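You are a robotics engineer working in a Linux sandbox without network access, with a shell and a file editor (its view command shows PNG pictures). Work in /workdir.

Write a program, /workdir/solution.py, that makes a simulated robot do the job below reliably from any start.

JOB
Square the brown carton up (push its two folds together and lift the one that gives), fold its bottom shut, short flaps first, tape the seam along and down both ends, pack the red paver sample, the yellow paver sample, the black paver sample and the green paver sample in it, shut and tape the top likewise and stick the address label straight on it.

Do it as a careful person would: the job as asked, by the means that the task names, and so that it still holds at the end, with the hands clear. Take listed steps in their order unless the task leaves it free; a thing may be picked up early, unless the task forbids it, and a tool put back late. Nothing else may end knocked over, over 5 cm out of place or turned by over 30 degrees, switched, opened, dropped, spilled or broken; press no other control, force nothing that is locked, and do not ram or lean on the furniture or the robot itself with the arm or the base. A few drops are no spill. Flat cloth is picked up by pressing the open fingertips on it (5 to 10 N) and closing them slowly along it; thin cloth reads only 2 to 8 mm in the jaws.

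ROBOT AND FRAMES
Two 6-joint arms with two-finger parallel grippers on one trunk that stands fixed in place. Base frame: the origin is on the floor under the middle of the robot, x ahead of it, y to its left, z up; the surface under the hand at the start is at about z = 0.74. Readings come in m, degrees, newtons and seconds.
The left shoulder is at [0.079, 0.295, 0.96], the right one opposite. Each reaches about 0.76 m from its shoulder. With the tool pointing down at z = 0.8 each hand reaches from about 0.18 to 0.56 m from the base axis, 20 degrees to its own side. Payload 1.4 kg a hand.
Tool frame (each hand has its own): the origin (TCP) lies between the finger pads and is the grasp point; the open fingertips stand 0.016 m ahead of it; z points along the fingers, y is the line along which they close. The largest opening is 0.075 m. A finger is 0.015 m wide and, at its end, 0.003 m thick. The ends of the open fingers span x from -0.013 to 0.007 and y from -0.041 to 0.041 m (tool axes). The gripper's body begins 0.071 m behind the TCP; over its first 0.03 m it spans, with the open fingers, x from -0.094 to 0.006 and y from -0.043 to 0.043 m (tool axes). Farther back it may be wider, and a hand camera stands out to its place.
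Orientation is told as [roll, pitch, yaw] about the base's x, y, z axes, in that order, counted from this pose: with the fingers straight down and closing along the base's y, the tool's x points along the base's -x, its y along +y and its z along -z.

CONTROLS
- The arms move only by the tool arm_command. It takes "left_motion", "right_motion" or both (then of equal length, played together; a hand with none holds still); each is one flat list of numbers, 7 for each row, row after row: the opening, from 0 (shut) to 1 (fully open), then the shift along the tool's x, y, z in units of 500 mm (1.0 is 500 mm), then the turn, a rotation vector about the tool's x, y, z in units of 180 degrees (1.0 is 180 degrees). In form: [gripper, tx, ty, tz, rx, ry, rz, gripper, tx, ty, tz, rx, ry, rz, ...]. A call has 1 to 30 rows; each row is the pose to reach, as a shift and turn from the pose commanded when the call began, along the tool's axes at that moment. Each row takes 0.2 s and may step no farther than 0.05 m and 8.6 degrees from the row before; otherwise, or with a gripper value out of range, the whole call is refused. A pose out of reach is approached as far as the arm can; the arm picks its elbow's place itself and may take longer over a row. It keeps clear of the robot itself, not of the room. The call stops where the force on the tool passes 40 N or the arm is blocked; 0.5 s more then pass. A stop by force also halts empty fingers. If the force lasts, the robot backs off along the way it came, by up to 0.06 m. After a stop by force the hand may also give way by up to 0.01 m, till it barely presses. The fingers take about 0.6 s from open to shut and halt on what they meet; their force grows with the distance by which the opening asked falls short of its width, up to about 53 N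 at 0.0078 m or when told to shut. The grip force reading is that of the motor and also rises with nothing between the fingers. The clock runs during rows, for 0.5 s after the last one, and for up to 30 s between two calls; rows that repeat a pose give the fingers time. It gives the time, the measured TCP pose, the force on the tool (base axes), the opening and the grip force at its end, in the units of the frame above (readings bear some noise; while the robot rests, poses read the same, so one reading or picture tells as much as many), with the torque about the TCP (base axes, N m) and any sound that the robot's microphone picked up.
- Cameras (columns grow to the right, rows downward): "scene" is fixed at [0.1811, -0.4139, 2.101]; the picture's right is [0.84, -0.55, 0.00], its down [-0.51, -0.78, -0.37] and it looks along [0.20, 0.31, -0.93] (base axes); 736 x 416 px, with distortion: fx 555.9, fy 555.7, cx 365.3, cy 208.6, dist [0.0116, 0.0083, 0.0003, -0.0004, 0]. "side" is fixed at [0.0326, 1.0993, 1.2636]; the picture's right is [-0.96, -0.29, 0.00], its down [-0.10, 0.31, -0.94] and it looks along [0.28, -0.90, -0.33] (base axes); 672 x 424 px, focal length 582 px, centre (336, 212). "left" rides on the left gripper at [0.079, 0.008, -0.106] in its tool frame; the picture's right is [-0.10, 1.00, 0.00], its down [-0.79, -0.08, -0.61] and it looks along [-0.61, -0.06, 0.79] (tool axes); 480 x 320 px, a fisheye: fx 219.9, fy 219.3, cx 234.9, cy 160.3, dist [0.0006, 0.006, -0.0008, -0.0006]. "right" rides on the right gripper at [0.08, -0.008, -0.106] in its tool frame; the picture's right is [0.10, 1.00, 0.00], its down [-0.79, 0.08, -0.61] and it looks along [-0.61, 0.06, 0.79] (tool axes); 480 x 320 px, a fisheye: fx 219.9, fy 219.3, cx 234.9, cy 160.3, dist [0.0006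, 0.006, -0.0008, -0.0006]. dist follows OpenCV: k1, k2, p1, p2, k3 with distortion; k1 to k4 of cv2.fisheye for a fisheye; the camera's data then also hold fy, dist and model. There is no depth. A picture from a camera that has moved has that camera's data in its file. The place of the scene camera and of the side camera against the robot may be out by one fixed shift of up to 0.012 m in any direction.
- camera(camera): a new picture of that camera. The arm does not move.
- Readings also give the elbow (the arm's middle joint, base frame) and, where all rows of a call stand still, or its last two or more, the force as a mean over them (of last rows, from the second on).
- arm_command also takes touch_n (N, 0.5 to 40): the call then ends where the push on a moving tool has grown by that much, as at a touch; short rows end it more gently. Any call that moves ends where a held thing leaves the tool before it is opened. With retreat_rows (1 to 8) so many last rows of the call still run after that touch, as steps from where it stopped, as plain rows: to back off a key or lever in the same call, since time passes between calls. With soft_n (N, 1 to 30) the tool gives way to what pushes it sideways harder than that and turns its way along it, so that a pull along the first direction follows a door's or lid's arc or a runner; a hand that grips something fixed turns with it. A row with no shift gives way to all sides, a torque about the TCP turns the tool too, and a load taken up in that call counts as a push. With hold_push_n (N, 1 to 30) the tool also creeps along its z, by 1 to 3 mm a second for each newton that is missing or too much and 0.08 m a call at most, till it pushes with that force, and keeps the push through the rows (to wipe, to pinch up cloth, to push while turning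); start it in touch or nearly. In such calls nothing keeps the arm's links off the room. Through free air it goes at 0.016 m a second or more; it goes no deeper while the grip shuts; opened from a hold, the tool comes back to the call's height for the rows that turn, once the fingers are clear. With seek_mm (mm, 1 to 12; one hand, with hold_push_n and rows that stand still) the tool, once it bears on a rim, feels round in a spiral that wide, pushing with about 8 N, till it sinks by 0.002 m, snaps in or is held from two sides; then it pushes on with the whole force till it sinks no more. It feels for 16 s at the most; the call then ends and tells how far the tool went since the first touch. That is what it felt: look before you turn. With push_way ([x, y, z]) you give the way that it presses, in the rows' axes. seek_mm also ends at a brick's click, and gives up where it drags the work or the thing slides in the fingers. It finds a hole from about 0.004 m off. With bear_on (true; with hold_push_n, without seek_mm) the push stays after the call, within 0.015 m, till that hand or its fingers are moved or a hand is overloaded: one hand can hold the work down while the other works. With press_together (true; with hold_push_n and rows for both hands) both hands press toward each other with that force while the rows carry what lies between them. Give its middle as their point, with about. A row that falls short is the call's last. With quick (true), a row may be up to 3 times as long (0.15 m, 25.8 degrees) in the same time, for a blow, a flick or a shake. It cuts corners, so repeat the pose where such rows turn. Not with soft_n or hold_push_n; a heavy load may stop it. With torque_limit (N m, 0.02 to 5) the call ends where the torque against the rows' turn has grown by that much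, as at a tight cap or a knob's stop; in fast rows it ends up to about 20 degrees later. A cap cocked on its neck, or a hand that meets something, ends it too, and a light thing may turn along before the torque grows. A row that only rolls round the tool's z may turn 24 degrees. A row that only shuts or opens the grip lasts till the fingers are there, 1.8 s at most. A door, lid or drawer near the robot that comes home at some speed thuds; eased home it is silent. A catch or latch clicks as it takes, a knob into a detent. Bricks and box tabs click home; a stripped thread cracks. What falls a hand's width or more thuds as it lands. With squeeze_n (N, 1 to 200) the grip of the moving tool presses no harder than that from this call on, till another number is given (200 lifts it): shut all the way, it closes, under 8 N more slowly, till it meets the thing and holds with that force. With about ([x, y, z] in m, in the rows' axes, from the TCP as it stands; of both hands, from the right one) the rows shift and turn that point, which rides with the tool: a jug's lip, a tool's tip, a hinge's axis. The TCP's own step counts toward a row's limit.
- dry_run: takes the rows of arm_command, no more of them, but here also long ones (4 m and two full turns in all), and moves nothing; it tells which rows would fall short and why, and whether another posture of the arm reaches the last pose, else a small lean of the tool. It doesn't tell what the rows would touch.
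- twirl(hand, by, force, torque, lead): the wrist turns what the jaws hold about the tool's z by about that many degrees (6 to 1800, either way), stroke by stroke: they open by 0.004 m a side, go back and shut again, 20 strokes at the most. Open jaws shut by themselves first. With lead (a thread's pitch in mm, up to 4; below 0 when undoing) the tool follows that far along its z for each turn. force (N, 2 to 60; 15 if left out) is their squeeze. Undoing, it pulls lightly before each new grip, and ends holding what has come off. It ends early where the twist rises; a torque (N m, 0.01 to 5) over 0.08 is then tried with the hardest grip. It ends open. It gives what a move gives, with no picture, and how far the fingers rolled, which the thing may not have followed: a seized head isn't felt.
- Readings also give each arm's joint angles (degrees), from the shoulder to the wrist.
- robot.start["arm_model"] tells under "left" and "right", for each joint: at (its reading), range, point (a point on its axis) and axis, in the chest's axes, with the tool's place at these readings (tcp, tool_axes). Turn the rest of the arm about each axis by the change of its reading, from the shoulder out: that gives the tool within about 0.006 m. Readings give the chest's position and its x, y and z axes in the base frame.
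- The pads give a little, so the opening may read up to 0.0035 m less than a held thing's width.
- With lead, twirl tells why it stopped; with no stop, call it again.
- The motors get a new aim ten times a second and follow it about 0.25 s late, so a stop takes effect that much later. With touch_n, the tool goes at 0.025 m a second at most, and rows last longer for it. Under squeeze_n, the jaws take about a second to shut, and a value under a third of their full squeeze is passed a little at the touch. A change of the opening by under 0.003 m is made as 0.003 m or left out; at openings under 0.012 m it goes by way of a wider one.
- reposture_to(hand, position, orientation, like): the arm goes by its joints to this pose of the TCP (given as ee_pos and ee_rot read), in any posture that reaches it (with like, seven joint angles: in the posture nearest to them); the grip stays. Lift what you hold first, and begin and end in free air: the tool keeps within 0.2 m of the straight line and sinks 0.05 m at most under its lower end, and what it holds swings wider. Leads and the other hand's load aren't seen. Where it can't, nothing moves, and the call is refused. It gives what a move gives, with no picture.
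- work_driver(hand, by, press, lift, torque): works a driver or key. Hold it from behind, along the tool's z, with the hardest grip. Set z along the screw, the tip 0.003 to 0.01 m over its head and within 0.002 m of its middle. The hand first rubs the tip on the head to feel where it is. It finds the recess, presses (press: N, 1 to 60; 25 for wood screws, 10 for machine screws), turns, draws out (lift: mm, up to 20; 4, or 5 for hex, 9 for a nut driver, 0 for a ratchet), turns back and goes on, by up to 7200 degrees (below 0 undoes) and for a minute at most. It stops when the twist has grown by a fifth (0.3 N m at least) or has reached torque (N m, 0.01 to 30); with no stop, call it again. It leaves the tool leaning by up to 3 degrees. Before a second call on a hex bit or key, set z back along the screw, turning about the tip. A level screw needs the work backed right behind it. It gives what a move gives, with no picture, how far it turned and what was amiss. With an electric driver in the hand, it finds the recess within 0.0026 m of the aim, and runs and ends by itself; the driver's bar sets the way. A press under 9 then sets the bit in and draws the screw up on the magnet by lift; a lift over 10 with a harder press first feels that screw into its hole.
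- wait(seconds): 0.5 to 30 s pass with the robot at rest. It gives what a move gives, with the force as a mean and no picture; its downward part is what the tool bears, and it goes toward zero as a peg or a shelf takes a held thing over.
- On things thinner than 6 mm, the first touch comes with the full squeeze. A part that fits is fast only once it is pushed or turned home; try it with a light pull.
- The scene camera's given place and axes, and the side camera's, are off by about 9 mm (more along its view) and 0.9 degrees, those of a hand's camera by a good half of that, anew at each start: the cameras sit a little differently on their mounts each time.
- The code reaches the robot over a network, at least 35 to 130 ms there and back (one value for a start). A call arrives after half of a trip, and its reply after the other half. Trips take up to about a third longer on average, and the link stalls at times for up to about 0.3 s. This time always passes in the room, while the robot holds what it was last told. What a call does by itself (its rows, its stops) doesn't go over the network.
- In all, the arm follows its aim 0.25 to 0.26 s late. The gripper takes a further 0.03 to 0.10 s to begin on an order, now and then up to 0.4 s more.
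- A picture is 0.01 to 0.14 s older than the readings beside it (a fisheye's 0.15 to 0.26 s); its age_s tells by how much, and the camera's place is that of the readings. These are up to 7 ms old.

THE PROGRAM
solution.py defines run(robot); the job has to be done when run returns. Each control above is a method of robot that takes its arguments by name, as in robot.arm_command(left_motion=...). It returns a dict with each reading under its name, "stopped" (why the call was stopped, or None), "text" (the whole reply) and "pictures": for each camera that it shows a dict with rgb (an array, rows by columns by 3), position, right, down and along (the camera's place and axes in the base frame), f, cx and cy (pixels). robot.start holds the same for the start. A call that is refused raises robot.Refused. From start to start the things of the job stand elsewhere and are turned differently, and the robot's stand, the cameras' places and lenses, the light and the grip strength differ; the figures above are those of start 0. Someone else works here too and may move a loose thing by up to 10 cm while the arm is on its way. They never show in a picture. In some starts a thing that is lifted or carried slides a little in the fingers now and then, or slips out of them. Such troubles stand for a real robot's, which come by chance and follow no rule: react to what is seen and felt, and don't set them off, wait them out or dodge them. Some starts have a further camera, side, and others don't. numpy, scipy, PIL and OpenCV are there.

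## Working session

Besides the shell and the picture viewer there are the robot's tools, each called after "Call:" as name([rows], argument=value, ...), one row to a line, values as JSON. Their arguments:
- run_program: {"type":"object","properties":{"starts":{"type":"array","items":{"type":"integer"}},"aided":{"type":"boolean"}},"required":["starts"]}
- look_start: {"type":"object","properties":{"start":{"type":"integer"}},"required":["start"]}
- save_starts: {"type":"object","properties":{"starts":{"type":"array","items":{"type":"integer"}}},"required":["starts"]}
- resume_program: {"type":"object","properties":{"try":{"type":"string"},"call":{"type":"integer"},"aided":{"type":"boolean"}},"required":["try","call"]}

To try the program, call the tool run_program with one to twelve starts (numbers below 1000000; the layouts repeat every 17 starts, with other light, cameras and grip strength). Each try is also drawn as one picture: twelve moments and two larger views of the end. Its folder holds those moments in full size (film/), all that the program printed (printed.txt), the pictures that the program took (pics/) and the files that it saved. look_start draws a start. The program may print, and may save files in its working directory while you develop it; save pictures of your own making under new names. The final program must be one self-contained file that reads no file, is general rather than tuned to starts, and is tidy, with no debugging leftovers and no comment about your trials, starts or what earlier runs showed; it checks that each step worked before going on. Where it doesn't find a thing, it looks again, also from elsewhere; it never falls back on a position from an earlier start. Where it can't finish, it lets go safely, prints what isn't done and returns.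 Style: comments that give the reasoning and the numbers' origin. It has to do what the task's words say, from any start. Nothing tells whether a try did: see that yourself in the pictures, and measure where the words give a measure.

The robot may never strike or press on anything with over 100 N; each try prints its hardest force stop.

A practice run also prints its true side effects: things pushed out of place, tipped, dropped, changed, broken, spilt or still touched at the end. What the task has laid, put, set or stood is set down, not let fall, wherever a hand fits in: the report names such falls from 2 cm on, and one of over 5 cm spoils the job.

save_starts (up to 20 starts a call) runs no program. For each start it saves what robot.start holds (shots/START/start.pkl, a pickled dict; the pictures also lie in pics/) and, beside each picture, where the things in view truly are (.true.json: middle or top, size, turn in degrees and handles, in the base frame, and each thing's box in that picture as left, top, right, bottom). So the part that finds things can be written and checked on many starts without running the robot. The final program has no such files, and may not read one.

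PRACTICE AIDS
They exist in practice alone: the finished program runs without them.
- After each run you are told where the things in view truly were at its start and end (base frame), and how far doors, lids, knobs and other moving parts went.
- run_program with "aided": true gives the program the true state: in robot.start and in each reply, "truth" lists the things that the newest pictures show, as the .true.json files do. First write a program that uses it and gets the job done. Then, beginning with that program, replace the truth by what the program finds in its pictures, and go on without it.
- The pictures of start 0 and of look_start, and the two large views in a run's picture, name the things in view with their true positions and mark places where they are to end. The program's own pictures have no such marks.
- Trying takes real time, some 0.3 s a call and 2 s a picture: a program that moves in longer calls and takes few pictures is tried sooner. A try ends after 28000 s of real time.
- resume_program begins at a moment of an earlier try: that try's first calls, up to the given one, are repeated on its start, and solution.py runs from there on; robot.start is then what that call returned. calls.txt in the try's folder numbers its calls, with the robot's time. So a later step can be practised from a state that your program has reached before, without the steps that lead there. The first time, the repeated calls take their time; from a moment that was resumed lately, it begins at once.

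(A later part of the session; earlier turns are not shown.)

```bash
cd /workdir && cat dev/job.py
```

```text
from see import *
from heapq import heappop, heappush
from itertools import count, product

# Colour, shape and the turns at which to search for each loose thing; the label and the carton's bottom face the robot.
THINGS = {'label': ('white', LABEL, range(-64, 65, 8)), 'carton': ('card', FLAT, range(-150, 30, 5)), 'gun': ('red', GUN, range(-180, 180, 6)),
          **{name: (name, PAVER, range(0, 180, 12)) for name in PAVERS}}
# Postures from which a hand's camera looks down on the table: ahead of its shoulder, toward the middle, and outward.
LOOKOUTS = [vec(j, 0, 100, 76, 90, 0) for j in (-10, 30, -40)]

# ======== How the hands meet the things ========
#
# Card grips the front corner and the side of a fingertip (friction 0.65), but hardly its back corner. An arm is stiff along its
# fingers and soft across them. The slants below follow from that, from the joints' limits and from keeping the two arms apart.

TIP_END = brick((-0.0105, 0.0045), (-0.003, 0.003), (0.016,)) - TIP     # corners of the shut fingers' end
LAG = 0.138     # the farthest that a pushing hand may be behind its command without being called blocked


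def slant(dip, azimuth=0):
    """A grip on the gun's handle, 0.21 m from the roller, so that the backs of the fingers clear the tape roll."""
    return ROLLER @ Pose((-0.21, 0.033, -0.004), aim(azimuth, dip))


# The gun is moved with a grip from behind. For taping it has to be gripped the other way round and near its head, which the
# wrist can only do if the gun lies turned to the left. GUN_UP gives its axes when it stands on its roller.
MOVING_GRIPS = [slant(dip) for dip in (85, 75, 65, 55)]
TAPING_GRIP = ROLLER @ Pose((-0.178, 0.033, -0.004), rot(Y, -20) @ rot(Z, 180) @ DOWN)
GUN_GRIPS = MOVING_GRIPS + [TAPING_GRIP, slant(85, 180).shifted(0.02, 0, 0)]
GUN_UP = np.column_stack([-Z, X, -Y])


def heading(arm, point):
    d = point - arm.kin.base
    return np.degrees(np.arctan2(d[1], d[0]))


def above(T, share=1.0):
    """Up from a grip, and a little back along the fingers: clear of a paver's or the gun's height."""
    return T.along(0, 0, -0.045 * share).shifted(0, 0, 0.025 * share)


def at_edge(point, inward, R):
    """Shut fingertips, with the axes R, on the table and in touch with an edge."""
    end = TIP_END @ R.T
    return tip_at(point - inward * (end @ inward).max() - Z * end[:, 2].min(), R)


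def slid(P, spot, shift, radius):
    """Where a thing ends that is dragged by a spot of it, if its friction acts at that mean radius round its middle."""
    for _ in range(5):
        r = P.R @ spot
        P = P.turned(Z, np.degrees(np.cross(r, shift / 5)[2] / (radius ** 2 + r @ r)), P @ spot).shifted(shift / 5)
    return P


def sheet_pushes():
    """Straight pushes on the flat carton's edges, in its own frame: the spot, the way inward, the shift, and where the carton ends."""
    middle = Pose((0.075, 0, 0))
    spots = ([(vec(x, s * 0.124, 0), -s * Y) for s in (1, -1) for x in (-0.16, -0.09, 0, 0.09, 0.16)]
             + [(vec(s * 0.185, y, 0), -s * X) for s in (1, -1) for y in (-0.1, -0.05, 0, 0.05, 0.1)])
    for (spot, inward), turn, length in product(spots, (-40, -20, 0, 20, 40), (0.02, 0.04, 0.06, 0.08, 0.11)):
        shift = length * rot(Z, turn) @ inward
        end = slid(Pose(), spot, shift, 0.125)
        if unit(end.p) @ (inward + end.R @ inward) > 1.83:      # the middle goes the way of the force, which must be within 24 degrees of square
            yield middle @ spot, inward, shift, middle @ end @ middle.inv()


def sliding(F, G):
    """How far the flat carton has to be pushed to get from F to G; a degree moves its corners by 0.0035 m."""
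    return np.hypot(np.linalg.norm(F @ (0.075 * X) - G @ (0.075 * X)), 0.0035 * (yaw_of(F) - yaw_of(G)))


def fold_poses(F):
    """Hands at the two folds of the flat carton F, as functions of the way out from the fold, the height and the pushes inward and down.
    The left tip is a stop on the table; the right one leans over its fold, so that it can lift it by friction."""
    def left(out, up=0.001, f=0, down=0):
        return pushing(F @ tip_at((-0.114 - out, 0, up), aim(0, 52, -90)), F.R @ vec(f, 0, -down), TIP)

    def right(out, up=0.003, f=0, down=0):
        return pushing(F @ tip_at((0.265 + out, 0, up), aim(90, 72)), F.R @ vec(-f, 0, -down), TIP)
    return left, right


def vee(F, corner, f=0, out=0.0, up=0.0):
    """Open jaws astride the carton's upper right edge, which swings on a wall 0.15 m wide, the tube being opened to that corner angle."""
    R, a = rot(Y, 18) @ aim(90, 68), np.radians(corner)
    edge = vec(0.113 + 0.15 * np.cos(a) + out, 0, 0.008 + 0.15 * np.sin(a) + up)
    finger = min((R @ vec(-0.003, y, 0.015) for y in (-0.031, 0.031)), key=lambda p: p[0])
    return pushing(F @ Pose(edge - 0.06 * X - finger, R), F.R @ vec(-1.5 * (f > 0), 0, -f), TIP)


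def tipping(start, end, tilt, pitch, bend=None, lift=0.0):
    """Hand on the upper bottom flap while the tube (0.246 m long, 0.154 m high) goes over from lying at start to standing at end.
    The hand pitches ahead of the tube's tilt: the flap's crease, so bent, gives the torque that tips it."""
    a = np.radians(tilt)
    middle = start.toward(end, tilt / 90).shifted(0, 0, 0.077 * np.cos(a) + 0.123 * np.sin(a) + lift)
    flap = rot(X, -(pitch - tilt if bend is None else bend)) @ vec(0, -0.055, 0)
    return middle @ Pose(rot(X, -tilt) @ (vec(-0.035, -0.048, 0.075) + flap), rot(X, -pitch) @ rot(Z, -50) @ aim(90, 0, 90))


TIPPING = ((15, 42, 0), (30, 55, 0.005), (45, 66, 0.01), (60, 77, 0.01), (75, 88, 0.015), (90, 97, 0.025), (90, 90, 0.006))    # tilt, pitch, lift


def on_flap(side, angle, H, radius, across, R, off=0.004):
    """Hand with its tip on the outer face of a flap, radius from the hinge, and the direction in which it pushes."""
    F, out = hinge(side, angle, H), rot(Z, SIDES[side]) @ X
    return tip_at(F @ (off * out + across * np.abs(np.cross(Z, out)) + radius * Z), R), -F.R @ out


def pinch(side, angle, H, radius=0.05):
    """Jaws on a long flap near its left end."""
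    return hinge(side, angle, H) @ Pose((-0.06, 0, radius), aim(0, 50))


def fork(H, tilt, rise=0.0, out=0.0):
    """Jaws, 0.04 m open, astride the near flap. They tilt about the spot where the inner fingertip holds the left short flap down:
    well away from the slit beside that flap, where it would wedge, and close to its hinge, where it bears hard enough not to slip."""
    return Pose((0, 0.036 - WIDE, H - 0.009), rot(X, -tilt)) @ tip_at((-0.086, -0.023 - out, 0.006 + rise), aim(0, 38))


def straddle(H, y=0.0, rise=0.0):
    """A fingertip on either side of the seam, over the left short flap."""
    return tip_at((-0.07, y, H + 0.008 + rise), aim(0, 45))


def end_tips(B, y, z, out=0.0, f=0.0):
    """Shut fingertips at the two end walls of the box B; a tip touches with its corner, 0.008 m nearer than its middle."""
    return [pushing(B @ tip_at((s * (0.116 + out), y + 0.008, z), R), B.R @ vec(-s * f, 0, 0), TIP)
            for s, R in ((-1, aim(12, 47, -95)), (1, aim(135, 40, 50)))]


def in_box(B, side, y, z, tilt, dip):
    """The left hand in the open box. With its camera it is 0.2 m long, so it only fits lengthwise, with the fingers near the right end."""
    return B @ Pose((0.058, side * y, z), rot(X, side * tilt) @ aim(0, dip))


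# ======== The job ========


class Job:
    def __init__(self, robot):
        self.rig = Rig(robot)
        self.green = {}                             # the table's colour for each camera
        self.edge = self.wall = self.end = None     # x of the table's near edge and of the board behind the work; y of its left edge
        self.at = {}                                # poses of the loose things on the table
        self.held, self.came_from = {}, None        # the thing and the grip for each hand that carries one; where it lay
        self.box, self.bulk = None, None            # the opened carton's pose, and its extent in that frame
        self.H, self.corner = BOTTOM, 90            # the height of its upper hinges; its corner angle while it can shear
        self.holding_down = None                    # the hand that keeps the long flaps shut
        self.in_vain = []                           # the spots and ways of nudges that have moved nothing
        self.laid = set()                           # the parts of the strip of tape that stick
        self.flat_spot = self.spot = self.upright_spot = self.gun_spot = self.gun_home = None

    # ---- Seeing ----

    def inland(self, points):
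        """How far points lie inside the edges of the table, which is 1.2 m long."""
        x, y = points[..., 0], points[..., 1]
        return np.min([x - self.edge, self.end - y, y - self.end + 1.2], 0)

    def balls(self):
        return np.concatenate([np.c_[C[0], r] for C, r in (body_balls(a, a.q + a.bend(a.q) - a.offset) for a in self.rig.arms)])

    def look(self, *arms):
        """Pictures of the scene camera and of these hands' cameras."""
        return [prepare(self.rig.look(c), self.green[c], self.balls()) for c in ('scene', *(a.side for a in arms))]

    def views(self, arms, name):
        """Pictures from where the hands are, and then, for as long as more are wanted, from elsewhere."""
        yield self.look(*arms)
        for q in LOOKOUTS:
            for arm in self.rig.arms[name == 'gun':]:       # the gun lies on the right
                if arm not in (*self.held, self.holding_down) and ease(arm, [arm.pose_of(q)], self.blocks(), 5) > 0.7:
                    if self.rig.other(arm) not in (*self.held, self.holding_down):
                        self.park(self.rig.other(arm))
                    self.travel(arm, arm.pose_of(q))
                    yield self.look(arm)
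                    self.park(arm)
        yield self.look()

    def spot_in(self, pictures, name):
        """Note where a thing lies, if these pictures show it for sure."""
        kind, parts, turns = THINGS[name]
        double = {'black': 'label', 'red': 'gun'}.get(name)     # the feeder and the gun have the colours of two pavers
        skip = self.blocks_of(double) if double in self.at else ()
        before = self.at.get(name)

        def allowed(xy):
            """On the table (the robot's stand and the gap beside it are black too), and no farther from before than a push or a fall takes it."""
            paver = name in PAVERS
            on_top = (self.inland(xy) > (0.01 if paver else -0.03)) & (xy[..., 0] < self.wall + 0.05) & (xy[..., 1] > (-0.6 if paver else -0.8))
            return on_top & (np.linalg.norm(xy - before.p[:2], axis=-1) < 0.2 + 0.2 * (name == 'gun')) if before else on_top

        def fitted(guess):
            middle = guess @ parts[0].mean(0)
            facing = sorted(pictures, key=lambda p: p.fisheye * np.linalg.norm(p.pose.inv() @ middle - 0.2 * Z))[:3]
            return fit(facing, kind, lambda: parts, guess)
        if before and not any(p.sample(p.free, (before @ np.concatenate(parts))[None]).mean() > 0.2 for p in pictures):
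            return False        # hidden or out of the picture, which is no reason to take something else for it
        fits = [fitted(before)] if before else []
        if not fits or fits[0].share < 0.88:
            fits.append(fitted(search(pictures, kind, parts, turns, allowed, skip)))
        found = max(fits, key=lambda f: f.area * allowed(f.pose.p[:2]))
        unmoved = before and before.gap(found.pose)[0] < 0.015      # then less will do: glare may take the colour out of one face
        sure = allowed(found.pose.p[:2]) and found.share > (0.55 if unmoved else 0.7)
        if sure:
            self.at[name] = found.pose
        return sure

    def find(self, name, *arms):
        """Look where a loose thing lies now; true if that is about where it was thought to be."""
        before = self.at.get(name)
        for i, pictures in enumerate(self.views(arms, name)):
            if self.spot_in(pictures, name):
                return i == 0 and before is not None and (np.array(before.gap(self.at[name])) < (0.02, 12)).all()
        raise Failed('cannot find the %s' % name)

    def see_box(self, flaps, *arms, corner=None):
        """Bring the standing box's pose up to date; flaps tells the angles of those that are not shut.
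        Returns how far it has moved, or, given a guess at it, its corner angle."""
        extra = [(flaps.get('far', 0), 4), (corner or 90, 8 if corner else 0.1)]

        def shape(far, angle):
            return standing(self.H, {**flaps, 'far': far} if flaps else {}, angle)
        T, (_, angle), share, _ = fit(self.look(*arms), 'card', shape, self.box, extra)
        if share < 0.85:
            raise Failed('the carton is not standing where it should')
        moved, self.box = self.box.gap(T)[0], T
        return angle if corner else moved

    # ---- Moving about ----

    def blocks_of(self, name):
        T = self.at[name]
        if name == 'label':     # the feeder, and the label that stands out of it
            return [block(T, (-0.036, 0.088), (-0.061, 0.061), (0, 0.075)), block(T, (-0.057, 0), (-0.038, 0.038), (0.07, 0.077))]
        if name == 'gun':       # the tape roll, and the rest
            return [block(T, (-0.16, -0.05), (0.005, 0.115), (0, 0.058)), block(T, (-0.295, 0.012), (-0.012, 0.046), (0, 0.05))]
        points = THINGS[name][1][0]
        return [block(T, *np.transpose([points.min(0), points.max(0)]))]

    def blocks(self, *skip):
        """The board behind the work, and all things but these."""
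        out = [block(Pose(), (self.wall, self.wall + 0.3), (-0.9, 0.6), (0, TABLE + 0.2))]
        out += [b for name in self.at if name not in skip for b in self.blocks_of(name)]
        return out + ([block(self.box, *self.bulk)] if self.box and 'box' not in skip else [])

    def box_size(self, height):
        self.bulk = ((-LONG - 0.003, LONG + 0.003), (-WIDE - 0.003, WIDE + 0.003), (0, height))

    def back_off(self, arm):
        self.rig.go(arm, arm.goal.along(0, 0, -0.025).shifted(0, 0, 0.025), v=0.1)

    def risk(self, arm, points):
        """How bad a slip of the arm's load would be at these points: from the bare table, within easy reach, it can be picked up again."""
        gun, below = self.held[arm][0] == 'gun', points * (1, 1, 0) + TABLE * Z
        things = [(b, 2 if name in PAVERS else 6) for name in self.at for b in self.blocks_of(name)]
        things += [(block(self.box, *self.bulk), 9)] if gun and self.box else []
        over = np.max([weight * np.clip(2 - from_block(below, *b) / 0.025, 0, 1) for b, weight in things], 0)
        out = np.linalg.norm((points - arm.kin.base)[:, :2], axis=1) - (0.4 if gun else 0.52)
        return over + 25 * (np.maximum(out, 0) + np.maximum(points[:, 2] - TABLE - 0.27, 0)) + np.clip(100 * (0.06 - self.inland(points)), 0, 6)

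    def travel(self, arm, T, *then, v=0.1, skip=()):
        """Take a free way to T, and then straight ones through further poses. True if the hand is stopped on these."""
< truncated lines 266-971 >
...trip begins and ends 0.035 to 0.04 m below the rim, which leaves the legs their length of some 0.05 m.

    def gun_at(self, x, z, lean, fx=0.0, fz=0.0):
        """The right hand's pose for the gun's roller on the seam's line, z above the rim, with the handle leaning to the left."""
        grip = ROLLER.inv() @ TAPING_GRIP
        return self.on_box(Pose((x, 0, self.H + z), rot(Y, -lean) @ GUN_UP) @ grip, (fx, 0, fz), grip.inv().p)

    def roll(self, part, *poses):
        """A part of the strip counts as laid if the tape is heard to rip off the roll, and the box has not given way."""
        rig, R = self.rig, self.rig.right
        rig.heard = ''
        stop = rig.go(R, *poses, v=0.04)
        off = (R.at.p - R.goal.p) * (1, 1, 'wall' not in part)
        if not stop and np.linalg.norm(off) < 0.015 and 'rip' in rig.heard:
            self.laid.add(part)

    def roll_right_half(self):
        """Up the right wall and half way along the seam, while the left hand holds the flaps, and with them the box, down."""
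        rig, R, gun = self.rig, self.rig.right, self.gun_at
        self.travel(R, gun(0.165, -0.034, 3))
        rig.go(rig.left, pushing(rig.left.goal, -16.5 * Z, TIP))
        self.see_box({}, R)
        rig.go(R, gun(0.145, -0.034, 3), v=0.05)
        rig.trim(R)
        self.roll('right wall', gun(0.127, -0.034, 3), gun(0.124, -0.034, 3, -5.5), gun(0.124, -0.006, 3, -5.5, 1))
        # The rim is crossed well clear of it. The roller has to come down close behind it; if it rolls off, it comes down farther in.
        rig.go(R, gun(0.127, 0.002, 4, -1, 1), v=0.05, rest=0)
        for x in (0.1, 0.088, 0.076):
            rig.go(R, gun(0.134, 0.012, 6), gun(0.13, 0.042, 10), gun(x, 0.04, 15), v=0.06)
            rig.trim(R, tol=0.005)
            rig.go(R, gun(x, 0.016, 15), gun(x, 0.013, 15, -0.5, -7), v=0.04)
            if R.at.p[2] > R.goal.p[2] - 0.011:
                return self.roll('right half', gun(0.02, 0.013, 15, -0.5, -7))
            rig.go(R, gun(0.134, 0, 6), v=0.05)

    def roll_left_half(self):
        """On along the seam and down the left wall."""
        rig, (L, R), gun = self.rig, self.rig.arms, self.gun_at

        def steady(azimuth):
            return tip_at((-0.082, 0.062, self.H + 0.005), aim(azimuth, 20, -85))

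        def room(azimuth):
            T = self.box @ steady(azimuth)
            reach = ease(L, [T, T.shifted(0, 0, 0.03)], self.blocks('box'), 12, 0.012)
            return reach if reach < 0.3 else min(reach, 1 + apart(L, L.reach(T), R, R.reach(gun(-0.135, -0.04, 44)))[0] / 0.03)
        # The empty box would slide from the roller at the left wall, so the left hand presses on it, if it has room beside the right one.
        azimuth, easy = best((-55, -45, -35), room)
        steadied, L.opening, T = easy > 0.3, 0, steady(azimuth)
        if steadied:
            self.travel(L, self.on_box(T.shifted(0, 0, 0.03)), self.on_box(T), self.on_box(T, -20 * Z), v=0.05)
        else:
            self.park(L)
        self.roll('left half', gun(0, 0.013, 20, -0.5, -6.5), gun(-0.1, 0.013, 36, -0.5, -6.5))
        if not rig.go(R, gun(-0.106, 0.016, 37, 0, -1), gun(-0.134, 0.016, 40), v=0.04) and (steadied or self.H == TOP):
            self.roll('left wall', gun(-0.134, -0.016, 44), gun(-0.124, -0.016, 44, 2), gun(-0.122, -0.016, 44, 6), gun(-0.122, -0.04, 44, 6, -0.3))
            rig.go(R, R.goal.shifted(-0.015 * self.box.R[:, 0]), v=0.05)
        if steadied:
            rig.go(L, self.on_box(T), self.on_box(T.along(0, 0, -0.015).shifted(0, 0, 0.035)), v=0.1)
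            self.park(L)
        # Drawn 0.085 m away from where it last stuck, the tape snaps on the blade.
        rig.go(R, R.goal.shifted(-0.085 * self.box.R[:, 0] + 0.01 * Z), gun(-0.22, 0.06, 36), v=0.07)
        self.see_box({})

    def lay_strip(self):
        """Roll one strip up the right wall, along the seam and down the left wall; or what is missing of it."""
        rig, (L, R), gun = self.rig, self.rig.arms, self.gun_at
        if len(self.laid) == 4:
            return
        if self.gun_grip(self.at['gun'], grips=[TAPING_GRIP])[2] < 0.15:
            self.move_gun(self.gun_spot)
        self.take(R, 'gun', lambda: self.gun_grip(self.at['gun'], grips=[TAPING_GRIP]))
        if self.holding_down:
            self.roll_right_half()
            if len(self.laid) < 2:
                rig.go(R, relaxed(R.goal), gun(0.12, 0.08, 10), v=0.1)
                return
            rig.go(L, relaxed(L.goal), L.goal.along(0, 0, -0.05), v=0.08)       # the tape holds the flaps now
            self.holding_down = None
        else:
            self.travel(R, gun(0.02, 0.06, 15))
            self.see_box({}, R)
            rig.go(R, gun(0.02, 0.013, 15), gun(0.02, 0.013, 15, -0.5, -7), v=0.05)
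        self.roll_left_half()

    def tape(self):
        self.laid = set()
        for _ in range(3):
            self.carrying(self.lay_strip)
            self.carrying(self.stow_gun)
            if len(self.laid) == 4:
                return
            if self.H == BOTTOM and not self.holding_down:
                self.see_box({})
                self.set_straight({})
        raise Failed('the tape does not stick all along')

    # ---- Moving the empty box ----

    def clasp(self, y, force):
        """A fingertip on each end wall, 0.087 m up: on the walls either way up, clear of the flaps' hinges."""
        rig = self.rig
        rig.left.opening = rig.right.opening = 0
        self.place_hands(*end_tips(self.box, y, 0.087, 0.03))
        rig.both(end_tips(self.box, y, 0.087, 0.015))
        rig.trim(*rig.arms)
        rig.both(end_tips(self.box, y, 0.087, 0.002), end_tips(self.box, y, 0.087, 0, force), v=0.04)

    def astray(self):
        """Has the empty box drifted to where the hands would be in each other's way?"""
        d, turn = self.box.gap(self.spot)
        return self.H == BOTTOM and (d > 0.035 or turn > 8)

    def set_straight(self, flaps):
        self.clasp(0, 5)
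        self.rig.both(end_tips(self.spot, 0, 0.087, 0, 5), end_tips(self.spot, 0, 0.087), end_tips(self.spot, 0, 0.087, 0.03), v=0.04, w=12)
        self.box = self.spot
        self.see_box(flaps, *self.rig.arms)

    def swing_over(self):
        """Between two fingertips below and beside its centre of mass (0.11 m up), the box swings over by its own weight."""
        rig, end = self.rig, self.spot.along(0, 0.008, 0)       # it comes down about that much short
        self.clasp(-0.017, 8)
        # Its corners need 0.15 m to swing through. The lift ends downward, which leaves the soft arms nearer their commands.
        rig.both(end_tips(self.box, -0.017, 0.168, 0, 8), end_tips(self.box, -0.017, 0.158, 0, 7), v=0.04)
        rig.call('wait', seconds=1.5)
        # It hangs some 35 degrees short of upright, so it is rolled flat over the edge that lands first.
        rig.both(*[end_tips(end, y, z, 0, 8) for y, z in ((-0.06, 0.155), (-0.06, 0.116), (-0.03, 0.112), (0, 0.096), (0.017, 0.078))], v=0.045, w=15)
        rig.both(end_tips(end, 0.017, 0.08), end_tips(end, 0.017, 0.082, 0.03), v=0.05)
        self.box = self.spot
        self.box_size(TOP + FLAP)
        self.park(rig.right)

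    def turn_over(self):
        rig, (L, R) = self.rig, self.rig.arms
        self.see_box({}, L)
        self.spot = self.upright_spot
        for _ in range(3):
            self.swing_over()
            self.travel(L, in_box(self.box, 1, 0, 0.225, 0, 46))
            self.see_box({}, L)
            for _ in range(3):      # once it is packed, the box is too heavy to be set straight
                if (np.array(self.box.gap(self.spot)) > (0.02, 4.5)).any():
                    self.set_straight({})
            self.park(R)
            # Either way up the box has the same outline, so a fingertip feels whether it is open: shut flaps would stop it 0.028 m short.
            over = in_box(self.box, 1, 0, 0.225, 0, 46)
            self.travel(L, over, in_box(self.box, 1, 0, 0.155, 0, 50), v=0.08)
            upright = L.at.p[2] - TABLE < 0.155 + 0.016
            rig.go(L, over)
            if upright:
                self.H = TOP
                return
        raise Failed('the carton does not turn over')

    # ---- Packing ----

    def pack(self, name):
        """The pavers go in as two stacks of two, 0.07 m high, side by side; the hand tilts toward the middle to clear the long flaps."""
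        rig, L = self.rig, self.rig.left
        layer, side = divmod(PAVERS.index(name), 2)
        side, dips = 1 - 2 * side, (52, 60, 68)
        self.find(name)
        for _ in range(3):
            if self.paver_grip(L, name, dips)[2] < 0.15:
                self.move_paver(name, placed(self.box, BOX_FOOT + (0, 0, 0, 0.04)))
        grip = self.take(L, name, lambda: self.paver_grip(L, name, dips))
        held_dip = np.degrees(np.arcsin(-grip.R[2, 2]))
        dip = min(held_dip, 56)     # the steepest at which the arm reaches into the box
        low = 0.036 + 0.035 * layer + 0.035 * np.sin(np.radians(held_dip - dip))        # the hand's height when the paver's lowest corner lands

        def at(y, z, tilt=0, dip=dip):
            return in_box(self.box, side, y, z, tilt, dip)
        self.see_box(ALL_UP)
        in_full_view = self.box
        try:
            self.travel(L, at(0, 0.225, 0, 46))
            with suppress(Failed):      # under the arm, the box is at best seen well enough to tell that it has been moved
                if self.see_box(ALL_UP) < 0.02:
                    self.box = in_full_view
            rig.go(L, at(0, 0.215, 0, 46), v=0.08)
            rig.trim(L)
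            rig.go(L, at(0, 0.17, 0, 50), at(0.005, 0.135, 3, 52), at(0.036, low + 0.04, 16), v=0.08)
            rig.trim(L)
            rig.go(L, at(0.036, low, 16), v=0.05)
        except Upset:
            if (np.abs(self.box.inv() @ L.at.p)[:2] > (LONG - 0.01, WIDE - 0.01)).any():     # else it has slipped into the box
                raise
        self.release(L, 0.7)
        del self.at[name]
        out = [at(0.03, low + 0.04, 16), at(0.005, 0.135, 3, 52), at(0, 0.17, 0, 50)]
        rig.go(L, *[T for T in out if T.p[2] > L.goal.p[2]], at(0, 0.225, 0, 46), v=0.1)

    # ---- The label ----

    def stick_label(self):
        """The left hand takes the label by the end that stands out of the feeder and lays it along the box, where the right one dabs it on."""
        rig, (L, R), P = self.rig, self.rig.arms, self.on_box
        H = TOP + 0.002

        def at(x, up=0.0, style=None):
            return self.at['label'] @ tip_at((x, 0, 0.075 + up), aim(0, *(style or (dip, roll))))

        def easy(style):
            return ease(L, [at(-0.075, 0.01, style), at(-0.038, 0, style)], self.blocks('label'), 12, 0.012) - style[0] / 100 + style[1] / 1000

        def hanging(h):
            """The hand h over the top, so placed that the label's free end, which hangs 0.064 m below it and 0.097 m from it, stays on its mark."""
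            return P(tip_at((0.058 - np.sqrt(0.097 ** 2 - min(h, 0.064) ** 2), 0.032, H + h), aim(0, 28, roll)))

        def dab(x, up=0.0, f=0.0):
            return P(tip_at((x, 0.028, H + 0.002 + up), aim(130, 55, 15)), -f * Z)
        self.park(R)
        self.see_box({})
        L.opening = 0.4
        self.find('label')
        for _ in range(4):
            dip, roll = best([(d, r) for d in (28, 36, 44, 52) for r in (90, -90)], easy)[0]
            self.travel(L, at(-0.08, 0.015))
            if self.find('label', L):
                break
        rig.go(L, at(-0.07, 0.003), v=0.05)
        rig.trim(L)
        rig.go(L, at(-0.038), v=0.05)
        rig.trim(L)
        rig.grip(L, 0, rows=5)
        rig.go(L, at(-0.038, 0.015), at(-0.05, 0.04), v=0.03)
        rig.go(L, at(-0.10, 0.10), v=0.06)
        L.carried = np.array([(0, 0, z, 0.04) for z in (0.04, 0.08)])
        self.travel(L, hanging(0.11))
        R.opening = 0
        self.travel(R, dab(0.11, 0.08))
        rig.go(L, hanging(0.075), v=0.06)
        rig.trim(L)
        rig.go(L, *[hanging(h) for h in (0.064, 0.055, 0.045, 0.03, 0.018, 0.006)], v=0.03)
        L.carried = np.zeros((0, 4))
        for x in (0.045, 0.015, -0.015, -0.045):        # dabs, since a stroke would drag the label
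            rig.go(R, dab(x, 0.02), dab(x), dab(x, f=7), v=0.06)
            if x == 0.015:      # with half of it stuck and held, the left hand slides off its glue
                rig.grip(L, 0.12)
                rig.go(L, hanging(0.009).shifted(-0.035 * self.box.R[:, 0]), v=0.02)
                rig.go(L, L.goal.along(0, 0, -0.07).shifted(0, 0, 0.03))
            rig.go(R, dab(x), dab(x, 0.02), v=0.06)
        rig.go(R, dab(0.0, 0.08))

    def label(self):
        L, R = self.rig.arms
        for _ in range(3):
            self.stick_label()
            self.park(L)
            self.park(R)
            self.see_box({})
            found = fit(self.look(), 'white', lambda: [LABEL[0] * (1, 1, 0) + TOP * Z], self.box.along(0, 0.03, 0))
            if found.share > 0.6:       # the rest is print
                if found.pose.gap(self.box)[1] > 10:
                    raise Failed('the label sits askew')
                return
        raise Failed('the label does not come to lie on the carton')

    # ---- The whole ----

    def tidy(self):
        L, R = self.rig.arms
        self.park(L)
        self.carrying(self.move_gun, self.gun_home)
        self.park(R)

    def steps(self):
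        return [('look the table over', self.survey), ('make room', self.make_room), ('square the carton up', self.square_up),
                ('stand it bottom up', self.stand_up), ('fold the bottom shut', self.shut), ('tape the bottom', self.tape),
                ('turn the carton upright', self.turn_over),
                *[('pack the %s paver' % name, lambda name=name: self.carrying(self.pack, name)) for name in PAVERS],
                ('fold the top shut', self.shut), ('tape the top', self.tape), ('stick the label on', self.label),
                ('put the tape gun back', self.tidy)]

    def let_go(self):
        """Set down what is held, stop pressing, and take the hands away."""
        self.holding_down = None
        for arm in self.rig.arms:
            if arm in self.held:
                with suppress(Failed):
                    self.put(arm, self.came_from)
            with suppress(Failed):
                self.rig.go(arm, relaxed(arm.goal))
                if arm not in self.held and self.wall:
                    self.rig.grip(arm, max(arm.opening, 0.3))
                    self.back_off(arm)
                    self.park(arm)


def run(robot):
    job = Job(robot)
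    steps = job.steps()
    for i, (name, step) in enumerate(steps):
        try:
            step()
        except (Failed, robot.Refused) as reason:
            print('Stopped: %s. Not done: %s.' % (reason, ', '.join(name for name, _ in steps[i:])))
            job.let_go()
            return
        print('Done: %s.' % name)
```

Call:
run_program(starts=[152,148,153,154,155,156,157,158,159,160,161,162])

```text
start 152: the program ran to its end; ended at 699 s after 363 calls; force stops 0; side effects: none; picture: runs/094_start152/film.png
truly, at the start (base frame, m): paver sample middle [0.301, -0.005, 0.757], turned -38.0 degrees; brown carton inside top [0.452, -0.169, 0.818], turned -121.0 degrees; paver sample middle [0.319, 0.214, 0.757], turned 101.0 degrees; paver sample middle [0.422, 0.014, 0.757], turned 20.0 degrees; paver sample middle [0.412, 0.211, 0.757], turned 171.0 degrees; address label middle [0.563, 0.047, 0.815], turned -116.0 degrees; brown carton back bottom flap middle [0.337, -0.275, 0.751], turned to 0.0 degrees (shut 90.0, open 0.0); brown carton front bottom flap middle [0.414, -0.146, 0.742], turned to 0.0 degrees (shut 90.0, open 0.0); brown carton left bottom flap middle [0.435, -0.118, 0.748], turned to 0.0 degrees (shut 90.0, open 0.0); brown carton right bottom flap middle [0.322, -0.307, 0.744], turned to -0.0 degrees (shut 90.0, open 0.0); brown carton back wall middle [0.411, -0.319, 0.751], turned to 178.0 degrees (shut 90.0, open 0.0); brown carton left wall middle [0.506, -0.16, 0.748], turned to 2.0 degrees (shut 90.0, open 0.0); brown carton right wall middle [0.393, -0.35, 0.744], turned to 2.0 degrees (shut 90.0, open 0.0); brown carton back top flap middle [0.485, -0.364, 0.751], turned to 0.0 degrees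 (shut 90.0, open 0.0); brown carton front top flap middle [0.562, -0.235, 0.742], turned to 0.0 degrees (shut 90.0, open 0.0); brown carton left top flap middle [0.577, -0.203, 0.748], turned to 0.0 degrees (shut 90.0, open 0.0)
truly, at the end (base frame, m): brown carton middle [0.478, -0.078, 0.79], turned -55.0 degrees; paver sample middle [0.49, -0.154, 0.765], turned 34.0 degrees; brown carton inside top [0.415, -0.122, 0.748], turned -55.0 degrees; paver sample middle [0.424, -0.204, 0.765], turned 35.0 degrees; paver sample middle [0.407, 0.312, 0.757], turned 93.0 degrees; paver sample middle [0.412, 0.211, 0.757], turned 171.0 degrees; address label middle [0.563, 0.056, 0.815], turned -121.0 degrees; red tape gun middle [0.29, -0.663, 0.769], turned 23.0 degrees
truly, parts that move: brown carton back bottom flap turns from 90 (shut) to 0 (open) degrees: 0 at the start, -19.3 to 90.3 on the way, 90.1 at the end; brown carton front bottom flap turns from 90 (shut) to 0 (open) degrees: 0 at the start, -0.8 to 90.3 on the way, 90.2 at the end; brown carton left bottom flap turns from 90 (shut) to 0 (open) degrees: 0 at the start, -0.4 to 123.4 on the way, 89.9 at the end; brown carton right bottom flap turns from 90 (shut) to 0 (open) degrees: -0 at the start, -0 to 117.5 on the way, 89.8 at the end; brown carton back wall turns from 90 (shut) to 0 (open) degrees: 178 at the start, 45 to 178 on the way, 92.5 at the end; brown carton left wall turns from 90 (shut) to 0 (open) degrees: 2 at the start, 2 to 135 on the way, 87.5 at the end; brown carton right wall turns from 90 (shut) to 0 (open) degrees: 2 at the start, 2 to 135 on the way, 87.5 at the end; brown carton back top flap turns from 90 (shut) to 0 (open) degrees: 0 at the start, 0 to 3.1 on the way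, 0.9 at the end
Done: look the table over.
Done: make room.
Done: square the carton up.
Done: stand it bottom up.
Done: fold the bottom shut.
Done: tape the bottom.
Done: turn the carton upright.
Done: pack the red paver.
Done: pack the yellow paver.
Stopped: cannot get hold of the black. Not done: pack the black paver, pack the green paver, fold the top shut, tape the top, stick the label on, put the tape gun back.

start 148: the program ran to its end; ended at 1002 s after 515 calls; force stops 0; side effects: none; picture: runs/094_start148/film.png
truly, at the start (base frame, m): paver sample middle [0.38, 0.082, 0.757], turned 131.0 degrees; brown carton inside top [0.468, -0.075, 0.818], turned -90.0 degrees; paver sample middle [0.362, 0.248, 0.757], turned 7.0 degrees; paver sample middle [0.477, 0.109, 0.757], turned 24.0 degrees; paver sample middle [0.483, 0.239, 0.757], turned 40.0 degrees; address label middle [0.63, 0.17, 0.815], turned -90.0 degrees; brown carton left bottom flap middle [0.428, -0.04, 0.748], turned to 0.0 degrees (shut 90.0, open 0.0); brown carton front bottom flap middle [0.424, -0.075, 0.742], turned to 0.0 degrees (shut 90.0, open 0.0); brown carton back bottom flap middle [0.424, -0.225, 0.751], turned to 0.0 degrees (shut 90.0, open 0.0); brown carton left wall middle [0.51, -0.04, 0.748], turned to 2.0 degrees (shut 90.0, open 0.0); brown carton right bottom flap middle [0.428, -0.26, 0.744], turned to -0.0 degrees (shut 90.0, open 0.0); brown carton back wall middle [0.51, -0.225, 0.751], turned to 178.0 degrees (shut 90.0, open 0.0); label feeder middle [0.656, 0.17, 0.777], turned -90.0 degrees; brown carton right wall middle [0.51, -0.26, 0.744], turned to 2.0 degrees (shut 90.0, open 0.0); brown carton left top flap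 middle [0.592, -0.04, 0.748], turned to 0.0 degrees (shut 90.0, open 0.0); brown carton front top flap middle [0.596, -0.075, 0.742], turned to 0.0 degrees (shut 90.0, open 0.0)
truly, at the end (base frame, m): brown carton middle [0.494, -0.068, 0.79], turned -52.0 degrees; paver sample middle [0.506, -0.141, 0.765], turned 39.0 degrees; brown carton inside top [0.433, -0.115, 0.748], turned -52.0 degrees; paver sample middle [0.442, -0.193, 0.765], turned 37.0 degrees; paver sample middle [0.507, -0.141, 0.8], turned 40.0 degrees; paver sample middle [0.442, -0.192, 0.8], turned 37.0 degrees; address label middle [0.459, -0.096, 0.84], turned -142.0 degrees
truly, parts that move: brown carton left bottom flap turns from 90 (shut) to 0 (open) degrees: 0 at the start, -1 to 127.9 on the way, 89.7 at the end; brown carton front bottom flap turns from 90 (shut) to 0 (open) degrees: 0 at the start, -0.8 to 90.4 on the way, 90 at the end; brown carton back bottom flap turns from 90 (shut) to 0 (open) degrees: 0 at the start, -20.5 to 90.3 on the way, 90 at the end; brown carton left wall turns from 90 (shut) to 0 (open) degrees: 2 at the start, 2 to 135 on the way, 88.3 at the end; brown carton right bottom flap turns from 90 (shut) to 0 (open) degrees: -0 at the start, -0 to 117.1 on the way, 89.7 at the end; brown carton back wall turns from 90 (shut) to 0 (open) degrees: 178 at the start, 45 to 178 on the way, 91.7 at the end; brown carton right wall turns from 90 (shut) to 0 (open) degrees: 2 at the start, 2 to 135 on the way, 88.3 at the end; brown carton left top flap turns from 90 (shut) to 0 (open) degrees: 0 at the start, 0 to 116.8 on the way, 89.9 at the end
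Done: look the table over.
Done: make room.
Done: square the carton up.
Done: stand it bottom up.
Done: fold the bottom shut.
Done: tape the bottom.
Done: turn the carton upright.
Done: pack the red paver.
Done: pack the yellow paver.
Done: pack the black paver.
Done: pack the green paver.
Done: fold the top shut.
Done: tape the top.
Done: stick the label on.
Done: put the tape gun back.

start 153: the program ran to its end; ended at 1011 s after 513 calls; force stops 0; side effects: none; picture: runs/094_start153/film.png
truly, at the start (base frame, m): brown carton middle [0.521, -0.101, 0.742], turned -109.0 degrees; paver sample middle [0.324, 0.241, 0.757], turned -135.0 degrees; brown carton inside top [0.481, -0.087, 0.818], turned -109.0 degrees; paver sample middle [0.338, -0.013, 0.757], turned 6.0 degrees; paver sample middle [0.487, 0.12, 0.757], turned -85.0 degrees; paver sample middle [0.443, 0.233, 0.757], turned 75.0 degrees; address label middle [0.58, 0.12, 0.815], turned -90.0 degrees; brown carton front bottom flap middle [0.439, -0.073, 0.742], turned to 0.0 degrees (shut 90.0, open 0.0); brown carton left bottom flap middle [0.454, -0.041, 0.748], turned to 0.0 degrees (shut 90.0, open 0.0); brown carton back bottom flap middle [0.392, -0.215, 0.751], turned to 0.0 degrees (shut 90.0, open 0.0); brown carton right bottom flap middle [0.384, -0.25, 0.744], turned to -0.0 degrees (shut 90.0, open 0.0); brown carton left wall middle [0.532, -0.067, 0.748], turned to 2.0 degrees (shut 90.0, open 0.0); brown carton back wall middle [0.473, -0.243, 0.751], turned to 178.0 degrees (shut 90.0, open 0.0); brown carton left top flap middle [0.611, -0.094, 0.748], turned to 0.0 degrees (shut 90.0, open 0.0); brown carton front top flap middle [0.603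, -0.128, 0.742], turned to 0.0 degrees (shut 90.0, open 0.0); brown carton back top flap middle [0.555, -0.27, 0.751], turned to 0.0 degrees (shut 90.0, open 0.0)
truly, at the end (base frame, m): brown carton middle [0.483, -0.068, 0.79], turned -54.0 degrees; paver sample middle [0.493, -0.144, 0.765], turned -142.0 degrees; brown carton inside top [0.421, -0.113, 0.748], turned -54.0 degrees; paver sample middle [0.423, -0.188, 0.765], turned 35.0 degrees; paver sample middle [0.49, -0.137, 0.8], turned -142.0 degrees; paver sample middle [0.423, -0.187, 0.8], turned 36.0 degrees; address label middle [0.449, -0.095, 0.84], turned -144.0 degrees
truly, parts that move: brown carton front bottom flap turns from 90 (shut) to 0 (open) degrees: 0 at the start, -0.6 to 90.3 on the way, 90 at the end; brown carton left bottom flap turns from 90 (shut) to 0 (open) degrees: 0 at the start, -0.6 to 122.1 on the way, 89.7 at the end; brown carton back bottom flap turns from 90 (shut) to 0 (open) degrees: 0 at the start, -19.8 to 90.3 on the way, 90 at the end; brown carton right bottom flap turns from 90 (shut) to 0 (open) degrees: -0 at the start, -0 to 116.2 on the way, 89.7 at the end; brown carton left wall turns from 90 (shut) to 0 (open) degrees: 2 at the start, 2 to 135 on the way, 87.8 at the end; brown carton back wall turns from 90 (shut) to 0 (open) degrees: 178 at the start, 45 to 178 on the way, 92.2 at the end; brown carton left top flap turns from 90 (shut) to 0 (open) degrees: 0 at the start, 0 to 106.7 on the way, 89.9 at the end; brown carton front top flap turns from 90 (shut) to 0 (open) degrees: 0 at the start, -4 to 90.3 on the way, 90.2 at the end
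Done: look the table over.
Done: make room.
Done: square the carton up.
Done: stand it bottom up.
Done: fold the bottom shut.
Done: tape the bottom.
Done: turn the carton upright.
Done: pack the red paver.
Done: pack the yellow paver.
Done: pack the black paver.
Done: pack the green paver.
Done: fold the top shut.
Done: tape the top.
Done: stick the label on.
Done: put the tape gun back.

start 154: the program ran to its end; ended at 1078 s after 543 calls; force stops 1, the hardest at 40 N; side effects: none; picture: runs/094_start154/film.png
truly, at the start (base frame, m): brown carton middle [0.46, -0.175, 0.742], turned -90.0 degrees; paver sample middle [0.415, 0.079, 0.757], turned 72.0 degrees; brown carton inside top [0.418, -0.175, 0.818], turned -90.0 degrees; paver sample middle [0.339, 0.185, 0.757], turned -156.0 degrees; paver sample middle [0.434, 0.185, 0.757], turned 142.0 degrees; paver sample middle [0.539, 0.182, 0.757], turned -102.0 degrees; address label middle [0.58, 0.07, 0.815], turned -90.0 degrees; brown carton left bottom flap middle [0.378, -0.14, 0.748], turned to 0.0 degrees (shut 90.0, open 0.0); brown carton front bottom flap middle [0.374, -0.175, 0.742], turned to 0.0 degrees (shut 90.0, open 0.0); label feeder middle [0.606, 0.07, 0.777], turned -90.0 degrees; brown carton left wall middle [0.46, -0.14, 0.748], turned to 2.0 degrees (shut 90.0, open 0.0); brown carton back bottom flap middle [0.374, -0.325, 0.751], turned to 0.0 degrees (shut 90.0, open 0.0); brown carton left top flap middle [0.542, -0.14, 0.748], turned to 0.0 degrees (shut 90.0, open 0.0); brown carton right bottom flap middle [0.378, -0.36, 0.744], turned to -0.0 degrees (shut 90.0, open 0.0); brown carton front top flap middle [0.546, -0.175, 0.742], turned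 to 0.0 degrees (shut 90.0, open 0.0); brown carton back wall middle [0.46, -0.325, 0.751], turned to 178.0 degrees (shut 90.0, open 0.0)
truly, at the end (base frame, m): brown carton middle [0.475, -0.072, 0.79], turned -52.0 degrees; paver sample middle [0.486, -0.145, 0.765], turned 39.0 degrees; brown carton inside top [0.414, -0.119, 0.748], turned -52.0 degrees; paver sample middle [0.421, -0.193, 0.765], turned -142.0 degrees; paver sample middle [0.484, -0.142, 0.8], turned 39.0 degrees; paver sample middle [0.423, -0.198, 0.8], turned -145.0 degrees; address label middle [0.445, -0.103, 0.84], turned -142.0 degrees; red tape gun middle [0.419, -0.556, 0.769], turned 5.0 degrees
truly, parts that move: brown carton left bottom flap turns from 90 (shut) to 0 (open) degrees: 0 at the start, -1 to 127.7 on the way, 89.7 at the end; brown carton front bottom flap turns from 90 (shut) to 0 (open) degrees: 0 at the start, -1.3 to 90.4 on the way, 90 at the end; brown carton left wall turns from 90 (shut) to 0 (open) degrees: 2 at the start, 2 to 135 on the way, 88 at the end; brown carton back bottom flap turns from 90 (shut) to 0 (open) degrees: 0 at the start, -20.9 to 90.3 on the way, 90 at the end; brown carton left top flap turns from 90 (shut) to 0 (open) degrees: 0 at the start, 0 to 113.2 on the way, 90 at the end; brown carton right bottom flap turns from 90 (shut) to 0 (open) degrees: -0 at the start, -0 to 115.3 on the way, 89.7 at the end; brown carton front top flap turns from 90 (shut) to 0 (open) degrees: 0 at the start, -3.8 to 90.3 on the way, 90.3 at the end; brown carton back wall turns from 90 (shut) to 0 (open) degrees: 178 at the start, 45 to 178 on the way, 92 at the end
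Done: look the table over.
Done: make room.
Done: square the carton up.
Done: stand it bottom up.
Done: fold the bottom shut.
Done: tape the bottom.
Done: turn the carton upright.
Done: pack the red paver.
Done: pack the yellow paver.
Done: pack the black paver.
Done: pack the green paver.
Done: fold the top shut.
Done: tape the top.
Done: stick the label on.
Done: put the tape gun back.

start 155: the program ran to its end; ended at 1057 s after 523 calls; force stops 0; side effects: none; picture: runs/094_start155/film.png
truly, at the start (base frame, m): brown carton middle [0.395, -0.163, 0.742], turned -66.0 degrees; paver sample middle [0.368, 0.21, 0.757], turned 87.0 degrees; brown carton inside top [0.357, -0.181, 0.818], turned -66.0 degrees; paver sample middle [0.356, 0.071, 0.757], turned -89.0 degrees; paver sample middle [0.614, -0.033, 0.757], turned 124.0 degrees; paver sample middle [0.486, 0.204, 0.757], turned 22.0 degrees; address label middle [0.583, 0.218, 0.815], turned -95.0 degrees; brown carton back bottom flap middle [0.378, -0.336, 0.751], turned to 0.0 degrees (shut 90.0, open 0.0); brown carton right bottom flap middle [0.396, -0.366, 0.744], turned to -0.0 degrees (shut 90.0, open 0.0); brown carton back wall middle [0.457, -0.3, 0.751], turned to 178.0 degrees (shut 90.0, open 0.0); brown carton right wall middle [0.471, -0.332, 0.744], turned to 2.0 degrees (shut 90.0, open 0.0); red tape gun middle [0.517, -0.472, 0.769], turned -3.0 degrees; brown carton front bottom flap middle [0.317, -0.199, 0.742], turned to 0.0 degrees (shut 90.0, open 0.0); brown carton left bottom flap middle [0.306, -0.165, 0.748], turned to 0.0 degrees (shut 90.0, open 0.0); brown carton right top flap middle [0.546, -0.298, 0.744], turned to -0.0 degrees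 (shut 90.0, open 0.0); brown carton back top flap middle [0.536, -0.265, 0.751], turned to 0.0 degrees (shut 90.0, open 0.0)
truly, at the end (base frame, m): brown carton middle [0.469, -0.076, 0.79], turned -56.0 degrees; paver sample middle [0.477, -0.148, 0.765], turned 35.0 degrees; brown carton inside top [0.406, -0.119, 0.748], turned -56.0 degrees; paver sample middle [0.407, -0.194, 0.765], turned -146.0 degrees; paver sample middle [0.475, -0.146, 0.8], turned 36.0 degrees; paver sample middle [0.41, -0.2, 0.8], turned 32.0 degrees; address label middle [0.436, -0.103, 0.84], turned -145.0 degrees
truly, parts that move: brown carton back bottom flap turns from 90 (shut) to 0 (open) degrees: 0 at the start, -21.7 to 90.3 on the way, 90 at the end; brown carton right bottom flap turns from 90 (shut) to 0 (open) degrees: -0 at the start, -0 to 117.2 on the way, 89.7 at the end; brown carton back wall turns from 90 (shut) to 0 (open) degrees: 178 at the start, 45 to 178 on the way, 92.6 at the end; brown carton right wall turns from 90 (shut) to 0 (open) degrees: 2 at the start, 2 to 135 on the way, 87.4 at the end; brown carton front bottom flap turns from 90 (shut) to 0 (open) degrees: 0 at the start, -0.8 to 90.3 on the way, 90 at the end; brown carton left bottom flap turns from 90 (shut) to 0 (open) degrees: 0 at the start, -1 to 123 on the way, 89.7 at the end; brown carton right top flap turns from 90 (shut) to 0 (open) degrees: -0 at the start, -0 to 101.8 on the way, 90 at the end; brown carton back top flap turns from 90 (shut) to 0 (open) degrees: 0 at the start, -1.4 to 90.3 on the way, 90.1 at the end
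Done: look the table over.
Done: make room.
Done: square the carton up.
Done: stand it bottom up.
Done: fold the bottom shut.
Done: tape the bottom.
Done: turn the carton upright.
Done: pack the red paver.
Done: pack the yellow paver.
Done: pack the black paver.
Done: pack the green paver.
Done: fold the top shut.
Done: tape the top.
Done: stick the label on.
Done: put the tape gun back.

start 156: the program ran to its end; ended at 191 s after 101 calls; force stops 0; side effects: none; picture: runs/094_start156/film.png
truly, at the start (base frame, m): brown carton middle [0.377, -0.113, 0.742], turned -6.0 degrees; paver sample middle [0.397, 0.194, 0.757], turned -162.0 degrees; brown carton inside top [0.373, -0.155, 0.818], turned -6.0 degrees; paver sample middle [0.285, 0.099, 0.757], turned -66.0 degrees; paver sample middle [0.301, 0.272, 0.757], turned 157.0 degrees; paver sample middle [0.383, 0.074, 0.757], turned 174.0 degrees; address label middle [0.532, 0.138, 0.815], turned -114.0 degrees; brown carton left top flap middle [0.351, -0.027, 0.748], turned to 0.0 degrees (shut 90.0, open 0.0); brown carton left wall middle [0.342, -0.109, 0.748], turned to 2.0 degrees (shut 90.0, open 0.0); brown carton front top flap middle [0.386, -0.027, 0.742], turned to 0.0 degrees (shut 90.0, open 0.0); brown carton left bottom flap middle [0.334, -0.191, 0.748], turned to 0.0 degrees (shut 90.0, open 0.0); brown carton front bottom flap middle [0.369, -0.199, 0.742], turned to 0.0 degrees (shut 90.0, open 0.0); brown carton back top flap middle [0.535, -0.042, 0.751], turned to 0.0 degrees (shut 90.0, open 0.0); brown carton back wall middle [0.527, -0.128, 0.751], turned to 178.0 degrees (shut 90.0, open 0.0); brown carton back bottom flap middle [0.518,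 -0.214, 0.751], turned to 0.0 degrees (shut 90.0, open 0.0); label feeder middle [0.556, 0.127, 0.777], turned -114.0 degrees
truly, at the end (base frame, m): brown carton middle [0.345, -0.159, 0.742], turned -24.0 degrees; paver sample middle [0.397, 0.194, 0.757], turned -162.0 degrees; brown carton inside top [0.328, -0.198, 0.818], turned -24.0 degrees; paver sample middle [0.345, 0.101, 0.757], turned -125.0 degrees; paver sample middle [0.301, 0.272, 0.757], turned 157.0 degrees; paver sample middle [0.443, 0.303, 0.757], turned -123.0 degrees; address label middle [0.532, 0.138, 0.815], turned -114.0 degrees; red tape gun middle [0.254, -0.626, 0.769], turned 39.0 degrees
truly, parts that move: brown carton left top flap turns from 90 (shut) to 0 (open) degrees: 0 at the start, 0 to 0 on the way, 0 at the end; brown carton left wall turns from 90 (shut) to 0 (open) degrees: 2 at the start, 2 to 2 on the way, 2 at the end; brown carton front top flap turns from 90 (shut) to 0 (open) degrees: 0 at the start, 0 to 0 on the way, 0 at the end; brown carton left bottom flap turns from 90 (shut) to 0 (open) degrees: 0 at the start, 0 to 0 on the way, 0 at the end; brown carton front bottom flap turns from 90 (shut) to 0 (open) degrees: 0 at the start, 0 to 0 on the way, 0 at the end; brown carton back top flap turns from 90 (shut) to 0 (open) degrees: 0 at the start, 0 to 0.5 on the way, 0.5 at the end; brown carton back wall turns from 90 (shut) to 0 (open) degrees: 178 at the start, 178 to 178 on the way, 178 at the end; brown carton back bottom flap turns from 90 (shut) to 0 (open) degrees: 0 at the start, 0 to 0 on the way, 0 at the end
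Done: look the table over.
Done: make room.
Stopped: cannot push the flat carton to where it can be opened. Not done: square the carton up, stand it bottom up, fold the bottom shut, tape the bottom, turn the carton upright, pack the red paver, pack the yellow paver, pack the black paver, pack the green paver, fold the top shut, tape the top, stick the label on, put the tape gun back.

start 157: the program ran to its end; ended at 965 s after 481 calls; force stops 0; side effects: none; picture: runs/094_start157/film.png
truly, at the start (base frame, m): brown carton middle [0.415, -0.075, 0.742], turned -67.0 degrees; paver sample middle [0.292, 0.127, 0.757], turned 121.0 degrees; brown carton inside top [0.377, -0.092, 0.818], turned -67.0 degrees; paver sample middle [0.317, 0.256, 0.757], turned -134.0 degrees; paver sample middle [0.411, 0.125, 0.757], turned -91.0 degrees; paver sample middle [0.435, 0.195, 0.757], turned -84.0 degrees; address label middle [0.579, 0.165, 0.815], turned -64.0 degrees; brown carton left bottom flap middle [0.326, -0.076, 0.748], turned to 0.0 degrees (shut 90.0, open 0.0); brown carton front bottom flap middle [0.336, -0.109, 0.742], turned to 0.0 degrees (shut 90.0, open 0.0); brown carton left wall middle [0.401, -0.043, 0.748], turned to 2.0 degrees (shut 90.0, open 0.0); brown carton left top flap middle [0.477, -0.01, 0.748], turned to 0.0 degrees (shut 90.0, open 0.0); brown carton back bottom flap middle [0.396, -0.247, 0.751], turned to 0.0 degrees (shut 90.0, open 0.0); brown carton front top flap middle [0.494, -0.041, 0.742], turned to 0.0 degrees (shut 90.0, open 0.0); brown carton back wall middle [0.475, -0.213, 0.751], turned to 178.0 degrees (shut 90.0, open 0.0); brown carton right bottom flap middle [0.413,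 -0.278, 0.744], turned to -0.0 degrees (shut 90.0, open 0.0); brown carton back top flap middle [0.554, -0.178, 0.751], turned to 0.0 degrees (shut 90.0, open 0.0)
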